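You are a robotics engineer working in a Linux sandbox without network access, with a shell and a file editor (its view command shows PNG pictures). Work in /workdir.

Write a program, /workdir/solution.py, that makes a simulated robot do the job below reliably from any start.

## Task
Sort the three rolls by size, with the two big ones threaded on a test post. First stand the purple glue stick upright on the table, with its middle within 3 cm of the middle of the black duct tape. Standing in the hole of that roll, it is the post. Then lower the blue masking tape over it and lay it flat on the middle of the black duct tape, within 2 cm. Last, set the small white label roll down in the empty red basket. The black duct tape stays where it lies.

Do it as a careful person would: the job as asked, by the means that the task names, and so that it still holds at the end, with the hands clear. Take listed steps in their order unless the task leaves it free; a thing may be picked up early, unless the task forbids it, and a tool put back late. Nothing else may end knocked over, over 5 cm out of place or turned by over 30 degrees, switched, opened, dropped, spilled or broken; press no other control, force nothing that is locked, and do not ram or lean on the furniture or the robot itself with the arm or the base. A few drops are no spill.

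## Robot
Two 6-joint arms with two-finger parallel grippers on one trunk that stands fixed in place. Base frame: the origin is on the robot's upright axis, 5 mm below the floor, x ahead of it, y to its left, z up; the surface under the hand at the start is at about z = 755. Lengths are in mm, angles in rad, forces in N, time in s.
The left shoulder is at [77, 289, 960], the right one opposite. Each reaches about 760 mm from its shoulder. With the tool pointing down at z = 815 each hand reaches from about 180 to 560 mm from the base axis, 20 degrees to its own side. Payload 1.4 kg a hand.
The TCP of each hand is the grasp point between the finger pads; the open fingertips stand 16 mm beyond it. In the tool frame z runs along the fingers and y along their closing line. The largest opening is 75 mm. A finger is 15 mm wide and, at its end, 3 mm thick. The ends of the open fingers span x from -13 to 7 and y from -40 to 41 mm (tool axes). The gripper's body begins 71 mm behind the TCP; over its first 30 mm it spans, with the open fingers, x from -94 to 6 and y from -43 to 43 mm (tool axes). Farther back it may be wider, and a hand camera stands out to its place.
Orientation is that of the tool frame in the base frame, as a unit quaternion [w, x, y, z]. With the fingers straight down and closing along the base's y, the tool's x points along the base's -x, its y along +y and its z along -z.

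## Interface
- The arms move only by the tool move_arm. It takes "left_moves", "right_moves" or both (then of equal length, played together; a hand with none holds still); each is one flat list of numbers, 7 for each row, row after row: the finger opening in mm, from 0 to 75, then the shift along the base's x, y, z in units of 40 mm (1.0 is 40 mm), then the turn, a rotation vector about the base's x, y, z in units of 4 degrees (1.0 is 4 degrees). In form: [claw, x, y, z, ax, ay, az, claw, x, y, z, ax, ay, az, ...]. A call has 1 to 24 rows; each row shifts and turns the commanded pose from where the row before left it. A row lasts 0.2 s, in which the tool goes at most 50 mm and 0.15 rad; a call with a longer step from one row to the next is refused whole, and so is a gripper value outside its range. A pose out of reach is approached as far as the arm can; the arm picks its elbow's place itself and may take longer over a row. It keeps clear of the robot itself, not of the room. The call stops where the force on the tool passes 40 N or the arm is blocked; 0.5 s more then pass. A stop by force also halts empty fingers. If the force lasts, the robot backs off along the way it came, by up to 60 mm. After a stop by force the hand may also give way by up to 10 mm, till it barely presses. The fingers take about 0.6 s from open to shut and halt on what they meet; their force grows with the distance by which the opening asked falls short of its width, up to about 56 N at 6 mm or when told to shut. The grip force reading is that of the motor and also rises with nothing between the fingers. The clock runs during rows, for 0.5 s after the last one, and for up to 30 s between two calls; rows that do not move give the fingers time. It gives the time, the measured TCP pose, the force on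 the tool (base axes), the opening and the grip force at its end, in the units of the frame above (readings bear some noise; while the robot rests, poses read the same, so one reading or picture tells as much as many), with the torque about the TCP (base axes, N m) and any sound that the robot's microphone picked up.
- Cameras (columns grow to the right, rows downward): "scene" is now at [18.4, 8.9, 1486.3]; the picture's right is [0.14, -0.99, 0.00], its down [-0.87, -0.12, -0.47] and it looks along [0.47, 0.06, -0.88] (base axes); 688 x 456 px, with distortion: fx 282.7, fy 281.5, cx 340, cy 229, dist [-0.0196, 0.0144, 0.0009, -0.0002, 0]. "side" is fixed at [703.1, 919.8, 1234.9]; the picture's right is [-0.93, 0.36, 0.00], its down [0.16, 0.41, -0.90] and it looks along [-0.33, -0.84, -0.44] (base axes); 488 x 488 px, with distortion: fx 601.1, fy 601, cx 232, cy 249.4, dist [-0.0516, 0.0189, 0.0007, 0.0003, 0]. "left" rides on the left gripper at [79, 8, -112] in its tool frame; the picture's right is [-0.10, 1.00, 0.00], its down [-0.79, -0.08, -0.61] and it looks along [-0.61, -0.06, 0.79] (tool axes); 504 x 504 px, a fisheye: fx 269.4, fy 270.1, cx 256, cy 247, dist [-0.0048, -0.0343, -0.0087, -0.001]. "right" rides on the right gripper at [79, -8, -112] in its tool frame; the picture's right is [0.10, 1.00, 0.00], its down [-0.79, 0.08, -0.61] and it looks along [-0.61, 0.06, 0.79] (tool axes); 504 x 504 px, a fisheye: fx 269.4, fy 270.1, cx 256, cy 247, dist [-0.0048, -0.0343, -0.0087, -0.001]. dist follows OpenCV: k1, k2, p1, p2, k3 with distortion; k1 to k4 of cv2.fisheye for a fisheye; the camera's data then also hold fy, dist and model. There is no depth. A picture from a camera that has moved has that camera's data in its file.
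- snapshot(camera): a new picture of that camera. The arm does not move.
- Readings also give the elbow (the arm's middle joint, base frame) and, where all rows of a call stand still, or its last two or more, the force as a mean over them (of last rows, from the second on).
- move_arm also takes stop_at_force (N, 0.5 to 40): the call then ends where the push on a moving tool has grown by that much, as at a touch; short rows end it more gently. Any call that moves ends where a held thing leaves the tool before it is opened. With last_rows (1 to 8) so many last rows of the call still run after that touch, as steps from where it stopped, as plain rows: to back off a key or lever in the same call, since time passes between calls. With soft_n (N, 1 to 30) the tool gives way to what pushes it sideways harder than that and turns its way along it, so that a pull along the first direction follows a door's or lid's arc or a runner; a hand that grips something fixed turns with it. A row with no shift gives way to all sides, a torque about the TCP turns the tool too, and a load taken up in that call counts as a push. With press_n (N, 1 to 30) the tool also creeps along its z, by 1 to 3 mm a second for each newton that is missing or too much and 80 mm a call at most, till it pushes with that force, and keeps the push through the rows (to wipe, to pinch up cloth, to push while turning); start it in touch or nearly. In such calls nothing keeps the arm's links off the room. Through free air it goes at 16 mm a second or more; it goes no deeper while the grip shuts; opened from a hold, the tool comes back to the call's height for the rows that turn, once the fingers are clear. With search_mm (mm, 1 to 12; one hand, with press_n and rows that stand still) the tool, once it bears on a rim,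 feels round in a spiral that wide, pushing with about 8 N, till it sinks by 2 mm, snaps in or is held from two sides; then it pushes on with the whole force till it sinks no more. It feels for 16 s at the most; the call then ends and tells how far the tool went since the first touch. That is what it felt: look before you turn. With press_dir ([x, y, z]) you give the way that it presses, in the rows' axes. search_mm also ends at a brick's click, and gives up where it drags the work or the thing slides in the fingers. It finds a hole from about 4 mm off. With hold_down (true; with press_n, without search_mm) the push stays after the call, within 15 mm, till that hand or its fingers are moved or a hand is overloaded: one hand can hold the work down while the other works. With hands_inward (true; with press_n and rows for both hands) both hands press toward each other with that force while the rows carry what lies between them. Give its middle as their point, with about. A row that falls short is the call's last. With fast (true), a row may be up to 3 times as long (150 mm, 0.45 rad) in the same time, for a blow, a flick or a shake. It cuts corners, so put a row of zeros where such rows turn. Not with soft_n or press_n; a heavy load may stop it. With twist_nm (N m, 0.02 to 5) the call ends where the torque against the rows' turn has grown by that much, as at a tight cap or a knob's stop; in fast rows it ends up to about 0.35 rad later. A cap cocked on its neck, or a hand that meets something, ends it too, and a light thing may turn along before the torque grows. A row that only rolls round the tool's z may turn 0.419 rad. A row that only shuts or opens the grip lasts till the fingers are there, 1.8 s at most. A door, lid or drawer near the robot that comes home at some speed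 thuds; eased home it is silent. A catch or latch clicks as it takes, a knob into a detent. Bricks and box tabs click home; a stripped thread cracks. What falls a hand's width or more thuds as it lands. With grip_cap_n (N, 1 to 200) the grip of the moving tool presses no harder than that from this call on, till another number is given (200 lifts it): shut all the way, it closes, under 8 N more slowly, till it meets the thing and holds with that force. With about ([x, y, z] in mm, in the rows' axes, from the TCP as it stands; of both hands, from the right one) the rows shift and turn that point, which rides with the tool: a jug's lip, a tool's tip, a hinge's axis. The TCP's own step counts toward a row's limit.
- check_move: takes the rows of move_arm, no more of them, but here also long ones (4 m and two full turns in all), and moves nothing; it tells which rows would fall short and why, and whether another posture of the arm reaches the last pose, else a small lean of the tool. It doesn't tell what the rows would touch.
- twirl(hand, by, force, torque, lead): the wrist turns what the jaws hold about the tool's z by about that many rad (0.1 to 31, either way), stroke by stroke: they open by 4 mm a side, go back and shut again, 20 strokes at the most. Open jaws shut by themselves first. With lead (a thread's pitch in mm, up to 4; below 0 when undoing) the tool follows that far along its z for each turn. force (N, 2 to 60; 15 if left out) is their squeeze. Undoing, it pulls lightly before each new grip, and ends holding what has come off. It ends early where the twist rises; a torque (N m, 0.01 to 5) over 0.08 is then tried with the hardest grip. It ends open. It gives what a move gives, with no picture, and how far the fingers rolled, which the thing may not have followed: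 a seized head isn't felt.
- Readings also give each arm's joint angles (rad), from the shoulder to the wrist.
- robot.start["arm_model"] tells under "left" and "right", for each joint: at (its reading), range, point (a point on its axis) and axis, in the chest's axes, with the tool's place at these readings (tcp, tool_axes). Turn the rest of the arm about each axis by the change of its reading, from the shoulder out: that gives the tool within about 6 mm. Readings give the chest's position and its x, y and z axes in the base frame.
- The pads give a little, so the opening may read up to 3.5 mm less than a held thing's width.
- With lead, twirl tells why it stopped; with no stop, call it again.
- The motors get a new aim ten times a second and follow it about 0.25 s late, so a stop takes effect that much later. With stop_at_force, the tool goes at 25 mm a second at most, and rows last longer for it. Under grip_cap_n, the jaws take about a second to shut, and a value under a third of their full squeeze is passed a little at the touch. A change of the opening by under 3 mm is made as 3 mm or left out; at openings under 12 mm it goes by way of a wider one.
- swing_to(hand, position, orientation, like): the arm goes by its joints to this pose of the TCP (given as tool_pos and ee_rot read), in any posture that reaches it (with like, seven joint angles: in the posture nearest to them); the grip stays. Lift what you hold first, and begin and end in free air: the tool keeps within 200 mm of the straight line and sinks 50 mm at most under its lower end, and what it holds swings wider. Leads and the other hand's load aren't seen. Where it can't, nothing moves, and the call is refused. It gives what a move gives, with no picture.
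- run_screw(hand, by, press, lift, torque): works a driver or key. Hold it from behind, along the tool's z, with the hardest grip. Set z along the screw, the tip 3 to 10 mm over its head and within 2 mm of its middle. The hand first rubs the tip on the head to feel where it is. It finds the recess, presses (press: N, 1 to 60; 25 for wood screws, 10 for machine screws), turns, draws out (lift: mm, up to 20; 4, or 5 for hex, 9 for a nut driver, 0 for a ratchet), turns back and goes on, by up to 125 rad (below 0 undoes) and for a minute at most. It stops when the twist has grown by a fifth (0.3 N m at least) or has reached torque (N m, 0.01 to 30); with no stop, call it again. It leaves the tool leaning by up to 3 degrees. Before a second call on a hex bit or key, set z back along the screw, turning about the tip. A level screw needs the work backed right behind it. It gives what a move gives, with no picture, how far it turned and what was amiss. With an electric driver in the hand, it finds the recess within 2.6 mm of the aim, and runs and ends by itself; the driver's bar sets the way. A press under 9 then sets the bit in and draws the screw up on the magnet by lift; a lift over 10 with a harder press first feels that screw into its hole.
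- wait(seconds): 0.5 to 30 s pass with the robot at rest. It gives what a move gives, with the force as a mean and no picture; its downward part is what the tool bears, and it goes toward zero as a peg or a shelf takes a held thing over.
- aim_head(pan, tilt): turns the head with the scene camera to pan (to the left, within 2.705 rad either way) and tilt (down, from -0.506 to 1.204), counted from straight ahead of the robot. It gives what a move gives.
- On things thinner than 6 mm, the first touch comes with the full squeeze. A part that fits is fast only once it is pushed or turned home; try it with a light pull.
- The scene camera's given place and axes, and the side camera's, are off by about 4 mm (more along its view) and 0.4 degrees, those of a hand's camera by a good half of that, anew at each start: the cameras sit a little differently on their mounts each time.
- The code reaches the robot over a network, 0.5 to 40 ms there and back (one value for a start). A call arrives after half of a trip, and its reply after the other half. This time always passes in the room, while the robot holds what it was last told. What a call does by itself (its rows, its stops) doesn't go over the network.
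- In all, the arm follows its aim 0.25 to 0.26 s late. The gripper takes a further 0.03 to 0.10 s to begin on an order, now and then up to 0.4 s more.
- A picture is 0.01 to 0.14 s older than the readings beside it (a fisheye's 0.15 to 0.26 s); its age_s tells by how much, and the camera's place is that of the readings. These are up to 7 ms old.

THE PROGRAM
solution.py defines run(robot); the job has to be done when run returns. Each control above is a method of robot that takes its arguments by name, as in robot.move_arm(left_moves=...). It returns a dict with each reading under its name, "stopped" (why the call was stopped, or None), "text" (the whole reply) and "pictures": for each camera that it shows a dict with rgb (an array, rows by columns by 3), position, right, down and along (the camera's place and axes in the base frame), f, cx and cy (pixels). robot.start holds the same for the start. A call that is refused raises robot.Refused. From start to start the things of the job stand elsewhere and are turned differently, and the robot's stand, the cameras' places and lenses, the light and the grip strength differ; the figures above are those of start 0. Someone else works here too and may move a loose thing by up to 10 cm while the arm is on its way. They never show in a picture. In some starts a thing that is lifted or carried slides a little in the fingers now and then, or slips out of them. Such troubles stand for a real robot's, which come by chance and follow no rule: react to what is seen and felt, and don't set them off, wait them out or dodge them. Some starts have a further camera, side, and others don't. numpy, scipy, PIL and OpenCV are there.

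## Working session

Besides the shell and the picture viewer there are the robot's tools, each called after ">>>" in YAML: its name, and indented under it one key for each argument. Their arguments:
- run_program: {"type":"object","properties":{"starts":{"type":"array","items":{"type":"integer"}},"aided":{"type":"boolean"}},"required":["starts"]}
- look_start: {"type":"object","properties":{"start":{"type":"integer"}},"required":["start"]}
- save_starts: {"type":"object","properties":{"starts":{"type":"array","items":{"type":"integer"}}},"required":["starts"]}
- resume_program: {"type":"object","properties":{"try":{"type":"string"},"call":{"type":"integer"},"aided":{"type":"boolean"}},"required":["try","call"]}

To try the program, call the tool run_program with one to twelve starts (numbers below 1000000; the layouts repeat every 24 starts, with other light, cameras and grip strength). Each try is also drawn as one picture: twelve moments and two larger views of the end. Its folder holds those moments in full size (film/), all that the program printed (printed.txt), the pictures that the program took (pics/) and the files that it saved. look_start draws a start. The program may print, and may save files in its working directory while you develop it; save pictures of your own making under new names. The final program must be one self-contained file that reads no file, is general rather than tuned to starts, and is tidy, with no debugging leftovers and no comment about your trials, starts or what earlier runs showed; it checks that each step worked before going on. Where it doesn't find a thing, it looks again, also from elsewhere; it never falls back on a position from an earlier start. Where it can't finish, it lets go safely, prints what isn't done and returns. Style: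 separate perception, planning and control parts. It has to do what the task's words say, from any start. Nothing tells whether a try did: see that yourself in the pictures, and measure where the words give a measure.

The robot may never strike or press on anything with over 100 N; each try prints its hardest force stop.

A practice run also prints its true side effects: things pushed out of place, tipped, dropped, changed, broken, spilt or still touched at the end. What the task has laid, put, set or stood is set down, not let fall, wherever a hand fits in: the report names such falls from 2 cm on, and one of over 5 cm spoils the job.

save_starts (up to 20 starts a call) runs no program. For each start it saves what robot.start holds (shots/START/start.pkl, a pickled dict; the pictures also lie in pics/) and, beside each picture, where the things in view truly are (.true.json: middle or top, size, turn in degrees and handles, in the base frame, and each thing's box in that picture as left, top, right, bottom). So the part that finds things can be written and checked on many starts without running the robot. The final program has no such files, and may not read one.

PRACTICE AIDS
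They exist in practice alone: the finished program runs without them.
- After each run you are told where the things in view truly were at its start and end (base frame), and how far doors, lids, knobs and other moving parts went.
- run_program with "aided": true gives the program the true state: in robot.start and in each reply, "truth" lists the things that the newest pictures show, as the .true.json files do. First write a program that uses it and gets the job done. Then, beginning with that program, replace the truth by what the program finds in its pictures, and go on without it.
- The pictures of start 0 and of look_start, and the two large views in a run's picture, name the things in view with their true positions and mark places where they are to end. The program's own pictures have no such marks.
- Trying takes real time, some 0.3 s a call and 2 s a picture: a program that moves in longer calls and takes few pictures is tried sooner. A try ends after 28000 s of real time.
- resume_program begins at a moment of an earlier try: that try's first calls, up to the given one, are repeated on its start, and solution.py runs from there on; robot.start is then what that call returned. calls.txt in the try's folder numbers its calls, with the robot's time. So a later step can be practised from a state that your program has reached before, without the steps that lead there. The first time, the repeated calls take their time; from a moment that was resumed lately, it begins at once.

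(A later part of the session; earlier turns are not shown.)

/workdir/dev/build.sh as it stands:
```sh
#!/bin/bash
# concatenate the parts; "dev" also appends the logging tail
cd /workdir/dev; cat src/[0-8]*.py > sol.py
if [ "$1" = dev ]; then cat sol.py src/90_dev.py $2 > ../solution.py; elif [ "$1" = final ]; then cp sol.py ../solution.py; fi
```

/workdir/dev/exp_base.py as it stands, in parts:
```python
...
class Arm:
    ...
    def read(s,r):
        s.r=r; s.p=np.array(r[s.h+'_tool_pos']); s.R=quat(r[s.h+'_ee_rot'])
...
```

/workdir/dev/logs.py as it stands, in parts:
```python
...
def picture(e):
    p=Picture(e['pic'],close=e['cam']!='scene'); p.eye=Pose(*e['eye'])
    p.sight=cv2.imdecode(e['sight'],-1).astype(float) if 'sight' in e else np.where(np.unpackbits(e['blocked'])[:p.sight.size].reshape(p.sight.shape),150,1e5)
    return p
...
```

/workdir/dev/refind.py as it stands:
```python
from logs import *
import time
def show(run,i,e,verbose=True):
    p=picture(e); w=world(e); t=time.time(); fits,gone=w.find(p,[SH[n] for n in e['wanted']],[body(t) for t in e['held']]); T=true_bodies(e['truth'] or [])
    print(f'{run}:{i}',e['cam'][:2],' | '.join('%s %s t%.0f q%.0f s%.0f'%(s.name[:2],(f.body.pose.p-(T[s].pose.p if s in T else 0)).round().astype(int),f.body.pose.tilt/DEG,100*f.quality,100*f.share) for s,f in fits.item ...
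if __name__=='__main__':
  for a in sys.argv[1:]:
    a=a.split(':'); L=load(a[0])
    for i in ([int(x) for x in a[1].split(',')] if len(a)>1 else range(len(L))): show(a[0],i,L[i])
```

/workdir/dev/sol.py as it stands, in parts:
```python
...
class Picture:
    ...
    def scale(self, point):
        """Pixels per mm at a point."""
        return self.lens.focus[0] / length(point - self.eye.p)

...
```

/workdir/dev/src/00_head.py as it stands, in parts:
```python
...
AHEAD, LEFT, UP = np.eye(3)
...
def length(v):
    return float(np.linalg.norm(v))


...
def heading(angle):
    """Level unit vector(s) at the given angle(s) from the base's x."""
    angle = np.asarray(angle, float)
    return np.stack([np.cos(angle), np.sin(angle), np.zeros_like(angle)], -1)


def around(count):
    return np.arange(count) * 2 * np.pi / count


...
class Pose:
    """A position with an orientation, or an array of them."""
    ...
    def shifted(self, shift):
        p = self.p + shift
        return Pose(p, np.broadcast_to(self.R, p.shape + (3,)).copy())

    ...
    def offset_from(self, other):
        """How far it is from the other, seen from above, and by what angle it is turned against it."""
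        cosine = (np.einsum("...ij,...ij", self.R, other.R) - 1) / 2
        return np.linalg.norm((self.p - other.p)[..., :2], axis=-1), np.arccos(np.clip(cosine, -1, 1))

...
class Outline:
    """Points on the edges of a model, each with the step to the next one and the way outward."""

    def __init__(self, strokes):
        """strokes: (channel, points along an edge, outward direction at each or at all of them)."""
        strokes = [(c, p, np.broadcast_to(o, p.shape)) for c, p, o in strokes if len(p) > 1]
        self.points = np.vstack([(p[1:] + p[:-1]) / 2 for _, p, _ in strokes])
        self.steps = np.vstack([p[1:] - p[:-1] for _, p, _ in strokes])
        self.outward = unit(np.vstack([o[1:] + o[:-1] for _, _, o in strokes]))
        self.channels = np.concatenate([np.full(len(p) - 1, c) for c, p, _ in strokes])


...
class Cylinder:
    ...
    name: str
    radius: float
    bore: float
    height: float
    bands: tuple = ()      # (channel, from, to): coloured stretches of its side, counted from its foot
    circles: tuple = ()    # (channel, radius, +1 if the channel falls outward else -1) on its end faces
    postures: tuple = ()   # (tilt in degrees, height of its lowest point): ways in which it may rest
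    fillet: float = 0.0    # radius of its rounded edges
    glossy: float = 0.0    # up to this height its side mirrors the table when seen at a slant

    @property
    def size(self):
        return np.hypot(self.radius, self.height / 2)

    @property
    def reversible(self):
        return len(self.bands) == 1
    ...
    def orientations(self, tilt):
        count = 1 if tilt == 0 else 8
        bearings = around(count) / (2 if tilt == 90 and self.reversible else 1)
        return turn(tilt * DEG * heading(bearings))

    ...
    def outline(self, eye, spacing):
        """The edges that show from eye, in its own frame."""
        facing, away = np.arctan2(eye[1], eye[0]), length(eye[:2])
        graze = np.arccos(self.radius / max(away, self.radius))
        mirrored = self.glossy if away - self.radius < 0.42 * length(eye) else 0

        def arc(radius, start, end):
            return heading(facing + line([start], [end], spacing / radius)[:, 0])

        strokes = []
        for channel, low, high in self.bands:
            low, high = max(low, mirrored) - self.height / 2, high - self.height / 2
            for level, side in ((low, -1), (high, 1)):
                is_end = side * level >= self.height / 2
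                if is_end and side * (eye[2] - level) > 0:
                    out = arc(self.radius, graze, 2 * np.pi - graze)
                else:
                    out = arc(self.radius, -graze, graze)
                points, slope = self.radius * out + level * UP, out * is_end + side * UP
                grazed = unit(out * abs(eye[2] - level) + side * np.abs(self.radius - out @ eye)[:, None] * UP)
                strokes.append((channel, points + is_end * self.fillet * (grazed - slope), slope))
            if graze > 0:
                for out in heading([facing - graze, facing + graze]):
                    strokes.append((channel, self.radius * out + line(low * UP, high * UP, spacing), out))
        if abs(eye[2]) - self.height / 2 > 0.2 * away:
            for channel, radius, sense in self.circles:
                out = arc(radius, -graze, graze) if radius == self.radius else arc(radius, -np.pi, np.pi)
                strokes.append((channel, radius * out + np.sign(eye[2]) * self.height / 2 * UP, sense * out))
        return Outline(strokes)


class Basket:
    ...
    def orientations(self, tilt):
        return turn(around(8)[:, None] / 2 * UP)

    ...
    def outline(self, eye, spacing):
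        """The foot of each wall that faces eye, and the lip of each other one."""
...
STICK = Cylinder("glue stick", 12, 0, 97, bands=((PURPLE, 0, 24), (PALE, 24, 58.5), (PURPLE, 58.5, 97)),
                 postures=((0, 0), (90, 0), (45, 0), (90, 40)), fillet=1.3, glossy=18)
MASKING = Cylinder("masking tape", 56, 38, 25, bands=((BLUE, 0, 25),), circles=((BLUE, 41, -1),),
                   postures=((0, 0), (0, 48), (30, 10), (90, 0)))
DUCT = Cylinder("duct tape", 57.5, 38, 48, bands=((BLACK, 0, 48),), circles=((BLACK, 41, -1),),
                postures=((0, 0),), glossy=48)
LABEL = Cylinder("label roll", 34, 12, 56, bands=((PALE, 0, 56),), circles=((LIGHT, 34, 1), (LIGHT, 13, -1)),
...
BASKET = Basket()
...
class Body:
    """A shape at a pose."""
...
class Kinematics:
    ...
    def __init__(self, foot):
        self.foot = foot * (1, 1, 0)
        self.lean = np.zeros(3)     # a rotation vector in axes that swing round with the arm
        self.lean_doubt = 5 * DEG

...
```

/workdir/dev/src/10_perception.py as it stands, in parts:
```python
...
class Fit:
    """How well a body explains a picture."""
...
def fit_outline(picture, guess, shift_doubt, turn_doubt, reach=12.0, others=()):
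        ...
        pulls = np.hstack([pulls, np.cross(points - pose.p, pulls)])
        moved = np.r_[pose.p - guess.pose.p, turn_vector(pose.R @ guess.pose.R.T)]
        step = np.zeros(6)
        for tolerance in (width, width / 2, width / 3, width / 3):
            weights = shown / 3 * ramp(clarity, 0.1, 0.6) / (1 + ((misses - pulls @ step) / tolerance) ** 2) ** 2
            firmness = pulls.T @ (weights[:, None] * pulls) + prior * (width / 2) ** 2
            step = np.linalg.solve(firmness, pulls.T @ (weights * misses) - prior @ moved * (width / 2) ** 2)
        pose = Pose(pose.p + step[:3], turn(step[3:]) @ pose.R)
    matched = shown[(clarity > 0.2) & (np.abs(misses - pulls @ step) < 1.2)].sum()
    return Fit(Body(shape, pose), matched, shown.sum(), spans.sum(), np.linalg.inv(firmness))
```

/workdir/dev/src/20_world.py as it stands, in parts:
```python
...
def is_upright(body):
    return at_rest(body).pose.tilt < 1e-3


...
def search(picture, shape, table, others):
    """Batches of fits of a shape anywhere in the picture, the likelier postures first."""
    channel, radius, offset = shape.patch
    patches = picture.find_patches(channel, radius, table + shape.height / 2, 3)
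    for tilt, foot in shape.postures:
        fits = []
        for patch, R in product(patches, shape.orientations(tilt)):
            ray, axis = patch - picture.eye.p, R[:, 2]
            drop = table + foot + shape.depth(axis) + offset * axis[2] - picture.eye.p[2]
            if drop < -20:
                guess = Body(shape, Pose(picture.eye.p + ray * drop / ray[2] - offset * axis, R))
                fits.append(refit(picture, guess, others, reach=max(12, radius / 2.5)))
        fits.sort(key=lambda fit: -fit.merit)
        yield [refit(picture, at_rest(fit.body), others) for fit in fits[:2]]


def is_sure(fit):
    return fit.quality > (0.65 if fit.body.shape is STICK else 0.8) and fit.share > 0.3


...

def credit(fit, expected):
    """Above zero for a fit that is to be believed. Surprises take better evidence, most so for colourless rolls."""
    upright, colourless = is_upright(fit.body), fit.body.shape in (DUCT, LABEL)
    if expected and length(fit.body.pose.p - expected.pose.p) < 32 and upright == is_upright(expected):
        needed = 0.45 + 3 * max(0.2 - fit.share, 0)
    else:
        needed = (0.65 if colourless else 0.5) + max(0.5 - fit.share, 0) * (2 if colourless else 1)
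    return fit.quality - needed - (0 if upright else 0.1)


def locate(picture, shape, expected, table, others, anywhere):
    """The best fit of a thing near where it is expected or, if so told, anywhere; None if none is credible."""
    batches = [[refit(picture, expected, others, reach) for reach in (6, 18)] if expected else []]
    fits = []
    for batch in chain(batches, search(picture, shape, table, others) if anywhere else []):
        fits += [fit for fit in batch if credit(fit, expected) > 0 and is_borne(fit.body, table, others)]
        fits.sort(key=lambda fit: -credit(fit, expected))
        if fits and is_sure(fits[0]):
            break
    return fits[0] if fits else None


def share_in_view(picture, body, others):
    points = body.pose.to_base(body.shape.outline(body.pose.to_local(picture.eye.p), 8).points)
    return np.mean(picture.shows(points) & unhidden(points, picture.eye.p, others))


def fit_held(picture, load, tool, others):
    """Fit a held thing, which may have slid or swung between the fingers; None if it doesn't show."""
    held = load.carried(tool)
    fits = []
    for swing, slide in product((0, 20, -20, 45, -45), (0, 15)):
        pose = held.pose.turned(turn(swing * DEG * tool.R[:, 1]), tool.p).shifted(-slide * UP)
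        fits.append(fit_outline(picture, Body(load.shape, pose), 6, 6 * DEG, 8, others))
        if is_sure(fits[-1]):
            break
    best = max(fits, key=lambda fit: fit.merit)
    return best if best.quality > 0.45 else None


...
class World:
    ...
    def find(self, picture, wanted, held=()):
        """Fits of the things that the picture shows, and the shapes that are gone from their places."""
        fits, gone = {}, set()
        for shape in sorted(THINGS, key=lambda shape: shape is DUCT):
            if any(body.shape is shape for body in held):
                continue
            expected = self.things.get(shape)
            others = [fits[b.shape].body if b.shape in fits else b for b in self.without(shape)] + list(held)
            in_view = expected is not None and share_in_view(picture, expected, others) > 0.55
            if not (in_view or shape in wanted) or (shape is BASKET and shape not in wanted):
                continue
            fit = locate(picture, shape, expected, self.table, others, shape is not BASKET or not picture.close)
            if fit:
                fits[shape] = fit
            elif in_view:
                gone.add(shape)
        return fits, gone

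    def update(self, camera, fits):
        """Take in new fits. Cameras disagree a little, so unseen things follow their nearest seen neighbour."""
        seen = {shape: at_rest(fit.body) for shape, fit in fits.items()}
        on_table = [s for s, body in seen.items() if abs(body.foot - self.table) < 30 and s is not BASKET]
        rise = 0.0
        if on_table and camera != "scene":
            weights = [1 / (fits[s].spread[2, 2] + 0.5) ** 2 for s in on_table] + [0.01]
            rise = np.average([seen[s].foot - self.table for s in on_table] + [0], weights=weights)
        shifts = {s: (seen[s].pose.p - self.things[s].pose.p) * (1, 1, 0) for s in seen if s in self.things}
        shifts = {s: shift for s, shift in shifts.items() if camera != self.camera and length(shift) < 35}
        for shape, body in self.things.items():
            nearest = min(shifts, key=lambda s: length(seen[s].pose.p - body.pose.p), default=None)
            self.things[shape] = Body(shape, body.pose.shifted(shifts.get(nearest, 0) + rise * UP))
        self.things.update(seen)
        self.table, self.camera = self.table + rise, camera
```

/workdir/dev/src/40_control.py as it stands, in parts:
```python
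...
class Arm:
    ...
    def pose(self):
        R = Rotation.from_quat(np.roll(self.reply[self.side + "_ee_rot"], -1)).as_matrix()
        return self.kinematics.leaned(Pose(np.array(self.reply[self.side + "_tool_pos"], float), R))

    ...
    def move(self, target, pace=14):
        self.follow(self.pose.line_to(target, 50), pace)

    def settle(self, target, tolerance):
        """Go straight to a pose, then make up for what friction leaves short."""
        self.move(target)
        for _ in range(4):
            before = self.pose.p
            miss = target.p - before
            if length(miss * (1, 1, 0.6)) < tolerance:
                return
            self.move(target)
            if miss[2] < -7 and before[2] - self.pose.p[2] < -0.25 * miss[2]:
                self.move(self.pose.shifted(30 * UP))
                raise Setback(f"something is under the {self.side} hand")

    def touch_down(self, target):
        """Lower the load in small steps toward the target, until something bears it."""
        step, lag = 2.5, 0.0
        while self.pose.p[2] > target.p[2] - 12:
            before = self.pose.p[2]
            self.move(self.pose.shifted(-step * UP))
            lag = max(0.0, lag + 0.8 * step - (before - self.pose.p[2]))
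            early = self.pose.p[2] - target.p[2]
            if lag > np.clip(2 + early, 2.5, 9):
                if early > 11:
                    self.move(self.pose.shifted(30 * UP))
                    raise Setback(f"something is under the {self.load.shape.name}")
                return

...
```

View /workdir/dev/a.png

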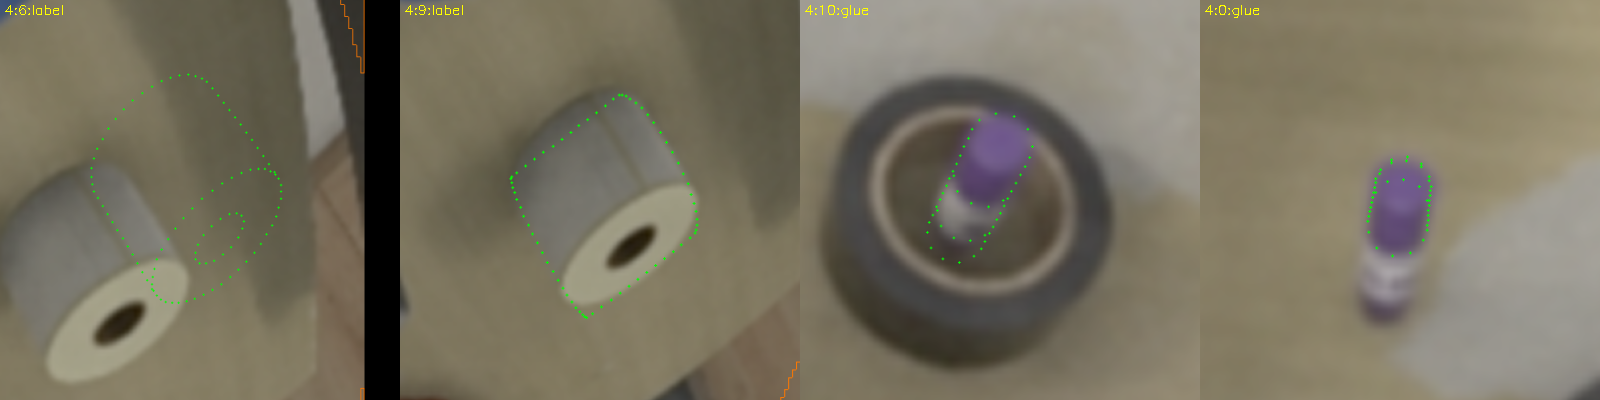

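```bash
cd /workdir/dev; python - <<'E'
p='src/20_world.py'; s=open(p).read()
s=s.replace('''        for patch, R in product(patches, shape.orientations(tilt)):
            ray, axis = patch - picture.eye.p, R[:, 2]
''','''        orientations = shape.orientations(tilt)
        nudges = [0 * UP, *(0.7 * radius * heading(around(5)))] if len(orientations) == 1 else [0 * UP]
        for patch, nudge, R in product(patches, nudges, orientations):
            ray, axis = patch + nudge - picture.eye.p, R[:, 2]
''')
s=s.replace('''def credit(fit, expected):''','''def is_near(body, expected, distance):
    return (expected is not None and is_upright(body) == is_upright(expected)
            and length((body.pose.p - expected.pose.p) * (1, 1, 0.6)) < distance)


def credit(fit, expected):''')
s=s.replace("    if expected and length(fit.body.pose.p - expected.pose.p) < 32 and upright == is_upright(expected):","    if is_near(fit.body, expected, 32):")
s=s.replace("        if fits and is_sure(fits[0]):","        if fits and (is_sure(fits[0]) or is_near(fits[0].body, expected, 4 if picture.close else 20)):")
s=s.replace('''            in_view = expected is not None and share_in_view(picture, expected, others) > 0.55
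            if not (in_view or shape in wanted) or (shape is BASKET and shape not in wanted):
                continue
''','''            in_view = expected is not None and share_in_view(picture, expected, others) > 0.55
            if shape not in wanted and not (in_view and shape is not BASKET and picture.scale(expected.pose.p) > 0.7):
                continue
''')
a=s.index("        shifts = {s: (seen"); b=s.index("        self.things.update(seen)")
s=s[:a]+'''        anchors = [body for shape, body in self.things.items()
                   if camera != self.camera and shape in seen and is_near(seen[shape], body, 32)]
        for shape, body in self.things.items():
            shift = rise * UP
            anchor = min(anchors, key=lambda other: length(other.pose.p - body.pose.p), default=None)
            if anchor and length(anchor.pose.p - body.pose.p) < 180:
                shift = shift + (seen[anchor.shape].pose.p - anchor.pose.p) * (1, 1, 0)
            self.things[shape] = Body(shape, body.pose.shifted(shift))
'''+s[b:]
open(p,'w').write(s)
p='src/40_control.py'; s=open(p).read()
s=s.replace('''            miss = target.p - before
            if length(miss * (1, 1, 0.6)) < tolerance:
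                return
            self.move(target)
            if miss[2] < -7 and before[2] - self.pose.p[2] < -0.25 * miss[2]:
''','''            miss = target.p - before
            miss[2] -= np.clip(miss[2], 0, 3)       # turning back up would only stir the joints' friction
            if length(miss * (1, 1, 0.5)) < tolerance:
                return
            self.move(Pose(before + 0.7 * miss, target.R))
            if miss[2] < -8 and before[2] - self.pose.p[2] < -0.2 * miss[2]:
''')
s=s.replace('''            self.move(self.pose.shifted(-step * UP))
''','''            aside = np.clip(0.6 * (target.p - self.pose.p), -1.5, 1.5) * (1, 1, 0)
            self.move(self.pose.shifted(aside - step * UP))
''')
open(p,'w').write(s)
E
./build.sh dev; python refind.py 4:0,6,10 5:0,10,12,14,27,35,54,72
```

```text
4:0 sc ba [635 270 811] t0 q89 s100 | ma [2 3 2] t0 q99 s100 | la [1 4 0] t0 q97 s100 | gl [3 4 0] t0 q57 s100 | du [2 4 1] t0 q85 s100  1.1s
4:6 ri ma [9 1 0] t0 q98 s100 | du [-2 -2  0] t1 q99 s82  0.1s
4:10 sc ba [608 257 812] t0 q49 s100 | ma [2 3 2] t0 q98 s100 | la [0 3 2] t0 q95 s100 | gl [-2  6 12] t0 q62 s100 | du [2 4 2] t0 q84 s97  0.3s
5:0 sc ba [635 270 811] t0 q89 s100 | ma [2 3 2] t0 q98 s100 | la [1 4 0] t0 q95 s100 | gl [3 4 0] t0 q59 s100 | du [3 4 1] t0 q85 s100  1.1s
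5:10 sc ba [635 269 812] t0 q89 s100 | ma [2 3 2] t0 q98 s100 | la [ 1  4 -1] t0 q94 s100 | gl [2 5 5] t0 q54 s100 | du [2 4 2] t0 q82 s96  0.1s
5:12 sc ba [635 269 813] t0 q89 s100 | ma [2 3 2] t0 q98 s100 | la [1 4 1] t0 q94 s100 | gl [1 6 7] t0 q55 s100 | du [1 5 3] t0 q85 s96  0.1s
5:14 sc ba [635 269 812] t0 q89 s100 | ma [1 3 3] t0 q98 s100 | la [1 4 1] t0 q95 s100 | gl [2 5 5] t0 q54 s100 | du [1 5 3] t0 q82 s96  0.1s
5:27 sc ba [635 270 812] t0 q89 s100 | ma [3 3 1] t0 q95 s100 | la [1 4 0] t0 q95 s100 | gl [3 5 2] t0 q48 s91 | du [-13  13   2] t0 q73 s54  0.1s
5:35 sc ba [635 270 812] t0 q89 s100 | ma [1 4 3] t0 q100 s100 | la [ 2  4 -2] t0 q94 s100 | gl [4 4 2] t0 q55 s100 | du [2 4 2] t0 q84 s96  0.1s
5:54 sc ba [635 270 811] t0 q89 s100 | ma [1 3 3] t0 q96 s100 | la [ 1  4 -1] t0 q94 s100 | gl [4 4 1] t0 q48 s93 | du [-13  13   1] t0 q64 s54  0.1s
5:72 ri ma [-3 -4  1] t1 q99 s95 | gl [-4 -7  5] t2 q71 s94 | du [-3 -4  2] t0 q80 s34  0.1s
```

```bash
cd /workdir/dev; python - <<'E'
p='src/00_head.py'; s=open(p).read()
s=s.replace('''    def __init__(self, strokes):
        """strokes: (channel, points along an edge, outward direction at each or at all of them)."""
        strokes = [(c, p, np.broadcast_to(o, p.shape)) for c, p, o in strokes if len(p) > 1]
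''','''    def __init__(self, strokes, faint=0):
        """strokes: (channel, points along an edge, outward direction); the first few may be faint."""
        strokes = [(c, p, np.broadcast_to(o, p.shape)) for c, p, o in strokes]
        counts = [len(p) - 1 for _, p, _ in strokes]
''').replace("        self.channels = np.concatenate([np.full(len(p) - 1, c) for c, p, _ in strokes])\n","""        self.channels = np.repeat([c for c, _, _ in strokes], counts)
        self.worth = np.repeat(np.where(np.arange(len(strokes)) < faint, 0.35, 1), counts)
""")
s=s.replace('''        for channel, low, high in self.bands:
''','''        for channel, low, high in self.bands:
            faint = len(strokes)
''').replace('''sense * out))
        return Outline(strokes)''','''sense * out))
        return Outline(strokes, faint)''')
s=s.replace("mirrored = self.glossy if away - self.radius < 0.42 * length(eye) else 0","mirrored = self.gloss[0] if away - self.radius < self.gloss[1] * length(eye) else 0")
s=s.replace("    glossy: float = 0.0    # up to this height its side mirrors the table when seen at a slant","    gloss: tuple = (0, 0)  # up to this height its side mirrors the table, when seen at less than this angle")
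s=s.replace("glossy=18","gloss=(18, 0.5)").replace("glossy=48","gloss=(48, 0.33)")
open(p,'w').write(s)
p='src/10_perception.py'; s=open(p).read()
s=s.replace('''    matched = shown[(clarity > 0.2) & (np.abs(misses - pulls @ step) < 1.2)].sum()
    return Fit(Body(shape, pose), matched, shown.sum(), spans.sum(), np.linalg.inv(firmness))''','''    matched = shown * ((clarity > 0.2) & (np.abs(misses - pulls @ step) < 1.2))
    return Fit(Body(shape, pose), *([matched, shown, spans] @ outline.worth), np.linalg.inv(firmness))''')
open(p,'w').write(s)
p='src/20_world.py'; s=open(p).read()
s=s.replace("(is_sure(fits[0]) or is_near(fits[0].body, expected, 4 if picture.close else 20)):","(is_sure(fits[0]) or shape is STICK and is_near(fits[0].body, expected, 4 if picture.close else 20)):")
s=s.replace("(0.65 if fit.body.shape is STICK else 0.8)","(0.72 if fit.body.shape is STICK else 0.8)")
s=s.replace('''            in_view = expected''','''            if shape is DUCT and expected and any(covers(other, expected) for other in others):
                continue
            in_view = expected''')
s=s.replace('''def fit_held(''','''def covers(upper, lower):
    """Whether a ring lies so close over another that the edges of the lower one can't be trusted."""
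    return upper.shape is MASKING and upper.pose.offset_from(lower.pose)[0] < 35 and abs(upper.foot - lower.top) < 25


def fit_held(''')
open(p,'w').write(s)
E
./build.sh dev; python refind.py 4:0,6,10 5:0,10,12,27,35,54,72 5:1,2,3,4,9,11
cat > sumr.py <<'E'
import sys,glob,re
for a in sys.argv[1:]:
    lo,hi=(a.split('-')*2)[:2] if '-' not in a else a.split('-')
    for n in range(int(lo),int(hi)+1):
        for d in glob.glob('/workdir/runs/%03d_*'%n):
            out=[]
            for l in open(d+'/printed.txt'):
                if l.startswith('PICK'): m=re.search(r"'(\w)\w+', Grasp\(pitch=(-?\d+).*'(.*)'",l); out.append('%s%s:%s%s'%(m[1],m[2],m[3].split()[2][:4],'(aside)'*('free' in m[3])))
                elif l.startswith('GRIP'): out.append('G')
                elif l.startswith('RELEASE'): out.append('R')
                elif l.startswith(('Setback','CRASH','Not done','The job','calls')): out.append('<'+l.strip()[:130]+'>')
                elif 'GONE' in l: out.append('look%s:'%l.split()[1]+re.search(r"GONE \[.*?\]",l)[0])
                elif '!!' in l: out.append(l.strip()[:40])
                elif 'NOFIT' in l: out.append('NOFIT')
                elif 'in hand' in l:
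                    m=re.search(r'change ([\d.]+) mm ([\d.]+)',l)
                    if float(m[1])>4 or float(m[2])>5: out.append('slid(%s,%s)'%(m[1],m[2]))
            print(d.split('/')[-1],*out)
E
```

```text
4:0 sc ba [635 270 811] t0 q89 s100 | ma [2 3 2] t0 q99 s100 | la [1 4 0] t0 q97 s100 | gl [3 4 0] t0 q75 s100 | du [3 4 0] t0 q100 s100  0.7s
4:6 ri ma [9 1 0] t0 q98 s100 | du [-2 -2  0] t1 q99 s82  0.1s
4:10 sc ba [635 269 812] t0 q89 s100 | ma [2 3 2] t0 q98 s100 | la [0 3 2] t0 q95 s100 | gl [-2  6 12] t0 q80 s100 | du [3 4 1] t0 q100 s97  0.4s
5:0 sc ba [635 270 811] t0 q89 s100 | ma [2 3 2] t0 q98 s100 | la [1 4 0] t0 q95 s100 | gl [3 4 0] t0 q76 s100 | du [3 4 0] t0 q100 s100  0.7s
5:10 sc ba [635 269 812] t0 q89 s100 | ma [2 3 2] t0 q98 s100 | la [ 1  4 -1] t0 q94 s100 | gl [2 5 5] t0 q68 s100 | du [3 4 1] t0 q100 s96  0.1s
5:12 sc ba [635 269 813] t0 q89 s100 | ma [2 3 2] t0 q98 s100 | la [1 4 1] t0 q94 s100 | gl [1 6 7] t0 q71 s100 | du [2 4 3] t0 q100 s96  0.1s
5:27 sc ba [635 270 812] t0 q89 s100 | ma [3 3 1] t0 q95 s100 | la [1 4 0] t0 q95 s100 | gl [3 5 2] t0 q66 s100  0.1s
5:35 sc ba [635 270 812] t0 q89 s100 | ma [1 4 3] t0 q100 s100 | la [ 2  4 -2] t0 q94 s100 | gl [4 4 2] t0 q72 s100 | du [3 4 1] t0 q100 s96  0.1s
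5:54 sc ba [635 270 811] t0 q89 s100 | ma [1 3 3] t0 q96 s100 | la [ 1  4 -1] t0 q94 s100 | gl [4 4 1] t0 q69 s100  0.1s
5:72 ri ma [-3 -4  1] t1 q99 s95 | gl [-4 -7  5] t2 q78 s100  0.1s
5:1 ri la [ 7 23  5] t4 q82 s70 | gl [-5  1  0] t2 q88 s100 | du [-10   8  -1] t1 q100 s20  0.3s
5:2 ri gl [-2 -2  2] t1 q92 s100 | du [-7  5  3] t0 q100 s33  0.1s
5:3 ri gl [-2 -2  0] t1 q82 s100 | du [-7  5  0] t0 q100 s21  0.3s
5:4 ri du [-6  5  3] t1 q100 s35  0.0s
5:9 ri ma [8 4 1] t0 q99 s100 | gl [-3 -1  5] t1 q84 s100 | du [-1  0  1] t0 q98 s92  0.1s
5:11 ri ma [10  3  1] t0 q96 s73 | gl [-1  0  7] t1 q73 s100 | du [0 0 3] t1 q100 s97  0.2s
```

```bash
cd /workdir/dev && ls -la . src && cat build.sh && wc -l src/* && cat src/00_head.py
```

```text
.:
total 6888
drwxr-xr-x 3 agent agent    4096 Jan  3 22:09 .
drwxr-xr-x 7 agent agent    4096 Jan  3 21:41 ..
-rw-r--r-- 1 agent agent  410710 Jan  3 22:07 a.png
-rw-r--r-- 1 agent agent 5230459 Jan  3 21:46 b.png
-rwxr-xr-x 1 agent agent     244 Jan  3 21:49 build.sh
-rw-r--r-- 1 agent agent 1250090 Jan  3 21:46 c.png
-rw-r--r-- 1 agent agent    1278 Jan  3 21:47 col.py
-rw-r--r-- 1 agent agent    2668 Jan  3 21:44 exp_base.py
-rw-r--r-- 1 agent agent    1326 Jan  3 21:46 fing.py
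-rw-r--r-- 1 agent agent    1754 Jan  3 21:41 geo.py
-rw-r--r-- 1 agent agent     990 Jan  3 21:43 kin.py
-rw-r--r-- 1 agent agent    1612 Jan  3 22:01 logs.py
-rw-r--r-- 1 agent agent     680 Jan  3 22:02 refind.py
-rw-r--r-- 1 agent agent   64696 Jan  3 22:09 sol.py
drwxr-xr-x 2 agent agent    4096 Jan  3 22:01 src
-rw-r--r-- 1 agent agent    1141 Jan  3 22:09 sumr.py
-rw-r--r-- 1 agent agent     693 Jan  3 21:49 t1.py
-rw-r--r-- 1 agent agent    2737 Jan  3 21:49 t2.py
-rw-r--r-- 1 agent agent    1126 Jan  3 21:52 t3.py
-rw-r--r-- 1 agent agent    1418 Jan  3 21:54 t4.py
-rw-r--r-- 1 agent agent    1221 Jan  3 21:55 t5.py
-rw-r--r-- 1 agent agent    2117 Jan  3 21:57 t6.py
-rw-r--r-- 1 agent agent    1024 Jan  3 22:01 t7.py
-rw-r--r-- 1 agent agent     612 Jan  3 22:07 track.py
-rw-r--r-- 1 agent agent     680 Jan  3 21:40 util.py
-rw-r--r-- 1 agent agent    1371 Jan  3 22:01 viz.py

src:
total 88
drwxr-xr-x 2 agent agent  4096 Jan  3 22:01 .
drwxr-xr-x 3 agent agent  4096 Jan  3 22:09 ..
-rw-r--r-- 1 agent agent 18427 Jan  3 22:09 00_head.py
-rw-r--r-- 1 agent agent 11078 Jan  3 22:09 10_perception.py
-rw-r--r-- 1 agent agent  8258 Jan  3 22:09 20_world.py
-rw-r--r-- 1 agent agent 10432 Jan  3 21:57 30_planning.py
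-rw-r--r-- 1 agent agent  6503 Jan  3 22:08 40_control.py
-rw-r--r-- 1 agent agent  9998 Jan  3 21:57 50_job.py
-rw-r--r-- 1 agent agent  4090 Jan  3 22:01 90_dev.py
#!/bin/bash
# concatenate the parts; "dev" also appends the logging tail
cd /workdir/dev; cat src/[0-8]*.py > sol.py
if [ "$1" = dev ]; then cat sol.py src/90_dev.py $2 > ../solution.py; elif [ "$1" = final ]; then cp sol.py ../solution.py; fi
  420 src/00_head.py
  209 src/10_perception.py
  170 src/20_world.py
  210 src/30_planning.py
  124 src/40_control.py
  216 src/50_job.py
   59 src/90_dev.py
 1408 total
"""Stand the glue stick in the duct tape, thread the masking tape on it, put the label roll in the basket.

The file has five parts: models, perception, planning, control and the job itself.
Lengths are in mm and angles in rad; poses are in the base frame unless a name says otherwise.
"""
from dataclasses import dataclass, field, replace
from itertools import chain, product

import cv2
import numpy as np
from scipy.spatial.transform import Rotation

# ======================================================================================
# Models: poses, and the shapes of the things and of the hand
# ======================================================================================

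DEG = np.pi / 180
AHEAD, LEFT, UP = np.eye(3)
FINGERS_DOWN = np.diag([-1.0, 1.0, -1.0])


def unit(v):
    v = np.asarray(v, float)
    return v / np.maximum(np.linalg.norm(v, axis=-1, keepdims=True), 1e-9)


def length(v):
    return float(np.linalg.norm(v))


def turn(vector):
    """The rotation matrix of each rotation vector."""
    return Rotation.from_rotvec(np.reshape(vector, (-1, 3))).as_matrix().reshape(np.shape(vector) + (3,))


def turn_vector(matrix):
    return Rotation.from_matrix(matrix).as_rotvec()


def angle_between(a, b):
    return float(np.arctan2(length(np.cross(a, b)), np.dot(a, b)))


def square_to(a):
    """Some unit vector at right angles to a."""
    return unit(np.cross(a, np.eye(3)[np.argmin(np.abs(a))]))


def turn_onto(a, b):
    """The smallest rotation that takes direction a to direction b."""
    pivot = np.cross(a, b)
    return turn(angle_between(a, b) * (unit(pivot) if length(pivot) > 1e-6 else square_to(a)))


def heading(angle):
    """Level unit vector(s) at the given angle(s) from the base's x."""
    angle = np.asarray(angle, float)
    return np.stack([np.cos(angle), np.sin(angle), np.zeros_like(angle)], -1)


def around(count):
    return np.arange(count) * 2 * np.pi / count


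def ramp(value, low, high):
    return np.clip((value - low) / (high - low), 0, 1)


@dataclass(frozen=True, eq=False)
class Pose:
    """A position with an orientation, or an array of them."""
    p: np.ndarray
    R: np.ndarray = field(default_factory=lambda: np.eye(3))

    @staticmethod
    def along(position, axis):
        """The pose with its z along axis and its y level."""
        level = unit(np.cross(UP, axis)) if length(axis[:2]) > 1e-6 else LEFT
        return Pose(np.asarray(position, float), np.column_stack([np.cross(level, axis), level, axis]))

    @staticmethod
    def chain(parts):
        return Pose(np.vstack([part.p.reshape(-1, 3) for part in parts]),
                    np.vstack([part.R.reshape(-1, 3, 3) for part in parts]))

    @property
    def axis(self):
        return self.R[..., 2]

    @property
    def tilt(self):
        return angle_between(self.axis, UP)

    def __len__(self):
        return len(self.p)

    def __getitem__(self, index):
        return Pose(self.p[index], self.R[index])

    def __matmul__(self, other):
        return Pose(self.p + (self.R @ other.p[..., None])[..., 0], self.R @ other.R)

    def inverse(self):
        return Pose(-self.p @ self.R, self.R.T)

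    def to_base(self, points):
        origin = self.p if self.p.ndim == 1 else self.p[..., None, :]
        return np.asarray(points) @ np.swapaxes(self.R, -1, -2) + origin

    def to_local(self, points):
        return (np.asarray(points) - self.p) @ self.R

    def shifted(self, shift):
        p = self.p + shift
        return Pose(p, np.broadcast_to(self.R, p.shape + (3,)).copy())

    def turned(self, rotation, centre):
        return Pose(centre + rotation @ (self.p - centre), rotation @ self.R)

    def offset_from(self, other):
        """How far it is from the other, seen from above, and by what angle it is turned against it."""
        cosine = (np.einsum("...ij,...ij", self.R, other.R) - 1) / 2
        return np.linalg.norm((self.p - other.p)[..., :2], axis=-1), np.arccos(np.clip(cosine, -1, 1))

    def line_to(self, other, spacing):
        """Poses along the straight way to the other, both ends included."""
        twist = turn_vector(other.R @ self.R.T)
        count = int(max(length(other.p - self.p), 250 * length(twist)) / spacing) + 2
        share = np.linspace(0, 1, count)[:, None]
        return Pose(self.p + share * (other.p - self.p), turn(share * twist) @ self.R)


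# Colour channels of a picture. An edge of a model names the one that falls across it.
BLUE, PURPLE, RED, BLACK, PALE, LIGHT = range(6)


class Outline:
    """Points on the edges of a model, each with the step to the next one and the way outward."""

    def __init__(self, strokes, faint=0):
        """strokes: (channel, points along an edge, outward direction); the first few may be faint."""
        strokes = [(c, p, np.broadcast_to(o, p.shape)) for c, p, o in strokes]
        counts = [len(p) - 1 for _, p, _ in strokes]
        self.points = np.vstack([(p[1:] + p[:-1]) / 2 for _, p, _ in strokes])
        self.steps = np.vstack([p[1:] - p[:-1] for _, p, _ in strokes])
        self.outward = unit(np.vstack([o[1:] + o[:-1] for _, _, o in strokes]))
        self.channels = np.repeat([c for c, _, _ in strokes], counts)
        self.worth = np.repeat(np.where(np.arange(len(strokes)) < faint, 0.35, 1), counts)


def line(start, end, spacing):
    start, end = np.asarray(start, float), np.asarray(end, float)
    return np.linspace(start, end, int(length(end - start) / spacing) + 2)


def box_distance(*excess):
    """Signed distance to a box, from how far a point lies beyond each pair of its faces."""
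    excess = np.stack(excess, -1)
    return np.linalg.norm(np.maximum(excess, 0), axis=-1) + np.minimum(excess.max(-1), 0)


def box_points(low, high, spacing):
    """Points spread over the faces of a box."""
    points = np.array(list(product(*(line([a], [b], spacing)[:, 0] for a, b in zip(low, high)))))
    return points[((points == low) | (points == high)).any(1)]


@dataclass(frozen=True, eq=False)
class Cylinder:
    """A roll or the stick, about its own z axis, with the origin in its middle."""
    name: str
    radius: float
    bore: float
    height: float
    bands: tuple = ()      # (channel, from, to): coloured stretches of its side, counted from its foot
    circles: tuple = ()    # (channel, radius, +1 if the channel falls outward else -1) on its end faces
    postures: tuple = ()   # (tilt in degrees, height of its lowest point): ways in which it may rest
    fillet: float = 0.0    # radius of its rounded edges
    gloss: tuple = (0, 0)  # up to this height its side mirrors the table, when seen at less than this angle

    @property
    def size(self):
        return np.hypot(self.radius, self.height / 2)

    @property
    def reversible(self):
        return len(self.bands) == 1

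    @property
    def patch(self):
        """Channel, radius and place along its axis of its most telling patch of colour."""
        channel, low, high = self.bands[-1]
        return channel, self.radius + 3, (low + high - self.height) / 2

    def orientations(self, tilt):
        count = 1 if tilt == 0 else 8
        bearings = around(count) / (2 if tilt == 90 and self.reversible else 1)
        return turn(tilt * DEG * heading(bearings))

    def depth(self, axis):
        """How far its lowest point lies under its middle."""
        return abs(axis[2]) * self.height / 2 + length(axis[:2]) * self.radius

    def distance(self, points):
        """Signed distance from points in its own frame."""
        r = np.hypot(points[..., 0], points[..., 1])
        across = np.maximum(r - self.radius, self.bore - r) if self.bore else r - self.radius
        return box_distance(across, np.abs(points[..., 2]) - self.height / 2)

    def surface(self):
        """Points spread over its sides, in its own frame."""
        levels = line([-self.height / 2], [self.height / 2], 26)[:, 0]
        return np.vstack([r * heading(around(int(r * 0.35) + 3)) + z * UP
                          for r in (self.radius, self.bore) if r for z in levels])

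    def outline(self, eye, spacing):
        """The edges that show from eye, in its own frame."""
        facing, away = np.arctan2(eye[1], eye[0]), length(eye[:2])
        graze = np.arccos(self.radius / max(away, self.radius))
        mirrored = self.gloss[0] if away - self.radius < self.gloss[1] * length(eye) else 0

        def arc(radius, start, end):
            return heading(facing + line([start], [end], spacing / radius)[:, 0])

        strokes = []
        for channel, low, high in self.bands:
            faint = len(strokes)
            low, high = max(low, mirrored) - self.height / 2, high - self.height / 2
            for level, side in ((low, -1), (high, 1)):
                is_end = side * level >= self.height / 2
                if is_end and side * (eye[2] - level) > 0:
                    out = arc(self.radius, graze, 2 * np.pi - graze)
                else:
                    out = arc(self.radius, -graze, graze)
                points, slope = self.radius * out + level * UP, out * is_end + side * UP
                grazed = unit(out * abs(eye[2] - level) + side * np.abs(self.radius - out @ eye)[:, None] * UP)
                strokes.append((channel, points + is_end * self.fillet * (grazed - slope), slope))
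            if graze > 0:
                for out in heading([facing - graze, facing + graze]):
                    strokes.append((channel, self.radius * out + line(low * UP, high * UP, spacing), out))
        if abs(eye[2]) - self.height / 2 > 0.2 * away:
            for channel, radius, sense in self.circles:
                out = arc(radius, -graze, graze) if radius == self.radius else arc(radius, -np.pi, np.pi)
                strokes.append((channel, radius * out + np.sign(eye[2]) * self.height / 2 * UP, sense * out))
        return Outline(strokes, faint)


class Basket:
    """A box with round corners, sloping walls and a lip, with the origin in its middle."""
    name = "basket"
    height, floor, size = 110.0, 4.0, 250.0
    core = np.array([141.0, 102.0])     # half the distance between the centres of its corners
    foot, lip = 25.0, 55.0              # how far it reaches beyond them, below and above
    patch = RED, 170.0, 0.0
    postures = ((0, 0),)

    def orientations(self, tilt):
        return turn(around(8)[:, None] / 2 * UP)

    def depth(self, axis):
        return self.height / 2

    def beyond_floor(self, points):
        """How far points lie outside the edge of its floor, seen from above."""
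        return box_distance(*(np.abs(points[..., k]) - self.core[k] for k in (0, 1))) - self.foot

    def distance(self, points):
        out, z = self.beyond_floor(points), points[..., 2] + self.height / 2
        handle = 10 * (np.abs(points[..., 1]) < 75)
        floor = box_distance(out, z - self.floor)
        wall = box_distance(np.abs(out - 0.15 * z + 2) - 3, z - self.height)
        lip = box_distance(np.abs(out - 23) - 9, np.maximum(z - self.height - handle, 92 - z))
        return np.minimum(floor, np.minimum(wall, lip))

    def outline(self, eye, spacing):
        """The foot of each wall that faces eye, and the lip of each other one."""
        strokes = []
        for out in heading(around(4)):
            half = abs(self.core @ out[:2])
            reach = np.cross(UP, out) * (abs(self.core[::-1] @ out[:2]) + 10)
            foot = (half + self.foot) * out - self.height / 2 * UP
            lip = (half + self.lip) * out + (self.height / 2 - 4) * UP
            faces_eye = np.cross(lip - foot, eye - foot) @ np.cross(UP, out) > 0
            middle, slope = (foot, out - UP) if faces_eye else (lip, out + UP)
            strokes.append((RED, line(middle - reach, middle + reach, spacing), slope))
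        return Outline(strokes)


STICK = Cylinder("glue stick", 12, 0, 97, bands=((PURPLE, 0, 24), (PALE, 24, 58.5), (PURPLE, 58.5, 97)),
                 postures=((0, 0), (90, 0), (45, 0), (90, 40)), fillet=1.3, gloss=(18, 0.5))
MASKING = Cylinder("masking tape", 56, 38, 25, bands=((BLUE, 0, 25),), circles=((BLUE, 41, -1),),
                   postures=((0, 0), (0, 48), (30, 10), (90, 0)))
DUCT = Cylinder("duct tape", 57.5, 38, 48, bands=((BLACK, 0, 48),), circles=((BLACK, 41, -1),),
                postures=((0, 0),), gloss=(48, 0.33))
LABEL = Cylinder("label roll", 34, 12, 56, bands=((PALE, 0, 56),), circles=((LIGHT, 34, 1), (LIGHT, 13, -1)),
                 postures=((0, 0), (90, 0)))
BASKET = Basket()
THINGS = BASKET, MASKING, DUCT, LABEL, STICK


@dataclass(frozen=True, eq=False)
class Body:
    """A shape at a pose."""
    shape: object
    pose: Pose

    @property
    def foot(self):
        """Height of its lowest point."""
        return self.pose.p[2] - self.shape.depth(self.pose.axis)

    @property
    def top(self):
        return 2 * self.pose.p[2] - self.foot

    def distance(self, points):
        return self.shape.distance(self.pose.to_local(points))

    def carried(self, tool):
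        """Where a body given in the tool frame is."""
        return Body(self.shape, tool @ self.pose)


@dataclass(frozen=True)
class Hand:
    """The gripper at an opening, in the tool frame."""
    opening: float
    SECTIONS = ((15, -4, 3), (0, -17, 5.5), (-13, -29, 8), (-28, -42, 14), (-44, -57, 21), (-56, -90, 24))
    BACK = 6.5      # a section of a finger: its z, the x of its slanted edge, its thickness; BACK is its other x

    def finger(self, side, sections):
        return np.array([(x, side * (self.opening / 2 + out), z) for z, front, thickness in sections
                         for x in line([front], [self.BACK], 20)[:, 0] for out in (0, thickness)])

    def parts(self):
        """Points on each of its convex parts, the camera last."""
        fingers = [self.finger(side, sections) for side in (1, -1)
                   for sections in (self.SECTIONS[:3], self.SECTIONS[2:5], self.SECTIONS[4:])]
        palm = box_points((-94, -43, -90), (6, 43, -66), 26)
        motor = np.vstack([31 * heading(around(8)) + (-44, 0, z) for z in range(-115, -250, -40)])
        stalk = line((-10, 0, -108), (70, 0, -115), 12)
        return [*fingers, palm, motor, stalk, box_points((69, -22, -137), (103, 22, -103), 24)]

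    def surface(self):
        return np.unique(np.vstack(self.parts()), axis=0)

    def outline(self, eye, spacing):
        """The edges of the fingers as the hand's own camera sees them."""
        edges = (((6.5, 3.2, 11), (6.5, 7.5, -12.9), (0, 1, 0)),
                 ((6.5, 7.5, -12.9), (6.5, 21.3, -46), (0, 1, 0)),
                 ((-7.4, -0.4, 11), (-42.7, 1.7, -28), (0, -1, 0)),
                 ((6.5, 0.3, 14), (6.5, 2.3, 14), (0, 0, 1)))
        return Outline([(BLACK, (line(start, end, spacing) + (0, self.opening / 2, 0)) * mirror, out * mirror)
                        for mirror in np.array([(1, 1, 1), (1, -1, 1)]) for start, end, out in edges])


ARM_FOOT = Cylinder("foot of an arm", 55, 0, 150)
PLATE = np.array([(-100.0, -480.0, 797.0), (165.0, 480.0, 859.0)])     # corners of the plate that bears the arms


class Kinematics:
    """One arm's links and joint ranges, and how its hand truly leans against its readings."""
    SHOULDER_OUT, SHOULDER_HEIGHT, UPPER_ARM, FOREARM, WRIST_LINK = 20.0, 960.0, 264.0, 252.2, 74.0
    FOREARM_KINK = 0.24
    WRIST = np.array([-44.0, 0.0, -166.3])      # in the tool frame
    # bearing, upper arm from upright, elbow bend, wrist pitch, sideways tilt, roll
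    LOWEST = np.array([-1.8, -1.0, 0.25, -1.536, -1.3, -2.059])
    HIGHEST = np.array([1.8, 2.0, 2.5, 1.536, 1.3, 2.059])

    def __init__(self, foot):
        self.foot = foot * (1, 1, 0)
        self.lean = np.zeros(3)     # a rotation vector in axes that swing round with the arm
        self.lean_doubt = 5 * DEG

    def swing(self, position):
        out = position - self.foot
        return turn(np.arctan2(out[..., 1:2], out[..., :1]) * UP)

    def leaned(self, tool, sense=1):
        """The true pose for a pose as read, or with sense -1 the other way round."""
        return Pose(tool.p, turn(self.swing(tool.p) @ self.lean * sense) @ tool.R)

    def learn_lean(self, tool, twist, doubt):
        """Take in the twist that would make the table look level; return the rotation adopted."""
        share = self.lean_doubt ** 2 / (self.lean_doubt ** 2 + doubt ** 2)
        self.lean = self.lean + share * twist @ self.swing(tool.p)
        self.lean_doubt = np.hypot(np.sqrt(share) * doubt, 0.8 * DEG)
        return turn(share * twist)

    def joints(self, tool):
        tool = self.leaned(tool, -1)
        wrist = tool.p + tool.R @ self.WRIST
        out = wrist - self.foot
        R = np.swapaxes(self.swing(wrist), -1, -2) @ tool.R
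        pitch = np.arctan2(R[..., 0, 2], -R[..., 2, 2])
        ahead = np.cos(pitch)[..., None] * R[..., 0, :] + np.sin(pitch)[..., None] * R[..., 2, :]
        reach = np.hypot(out[..., 0], out[..., 1]) - self.SHOULDER_OUT - self.WRIST_LINK * np.sin(pitch)
        rise = out[..., 2] - self.SHOULDER_HEIGHT + self.WRIST_LINK * np.cos(pitch)
        a, b = self.UPPER_ARM, self.FOREARM
        bend = np.arccos(np.clip((reach ** 2 + rise ** 2 - a * a - b * b) / (2 * a * b), -1, 1))
        upper = np.arctan2(reach, rise) - np.arctan2(b * np.sin(bend), a + b * np.cos(bend))
        return np.stack([np.arctan2(out[..., 1], out[..., 0]), upper, bend,
                         np.pi - self.FOREARM_KINK - pitch - upper - bend,
                         np.arcsin(R[..., 1, 2].clip(-1, 1)), np.arctan2(-ahead[..., 1], -ahead[..., 0])], -1)

    def tool(self, joints):
        bearing, upper, bend, wrist_pitch, tilt, roll = np.moveaxis(joints, -1, 0)[..., None]
        pitch = np.pi - self.FOREARM_KINK - wrist_pitch - upper - bend
        wrist = np.array([self.SHOULDER_OUT, 0, self.SHOULDER_HEIGHT])
        for link, angle in (self.UPPER_ARM, upper), (self.FOREARM, upper + bend), (self.WRIST_LINK, np.pi - pitch):
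            wrist = wrist + link * (np.sin(angle) * AHEAD + np.cos(angle) * UP)
        R = turn(-pitch * LEFT) @ turn(tilt * AHEAD) @ turn(roll * UP) @ FINGERS_DOWN
        return self.leaned(Pose(self.foot, turn(bearing * UP)) @ Pose(wrist - R @ self.WRIST, R))

    def slack(self, tool):
        """How far the joint nearest to an end of its range is from it."""
        joints = self.joints(tool)
        return np.minimum(joints - self.LOWEST, self.HIGHEST - joints).min(-1)
```

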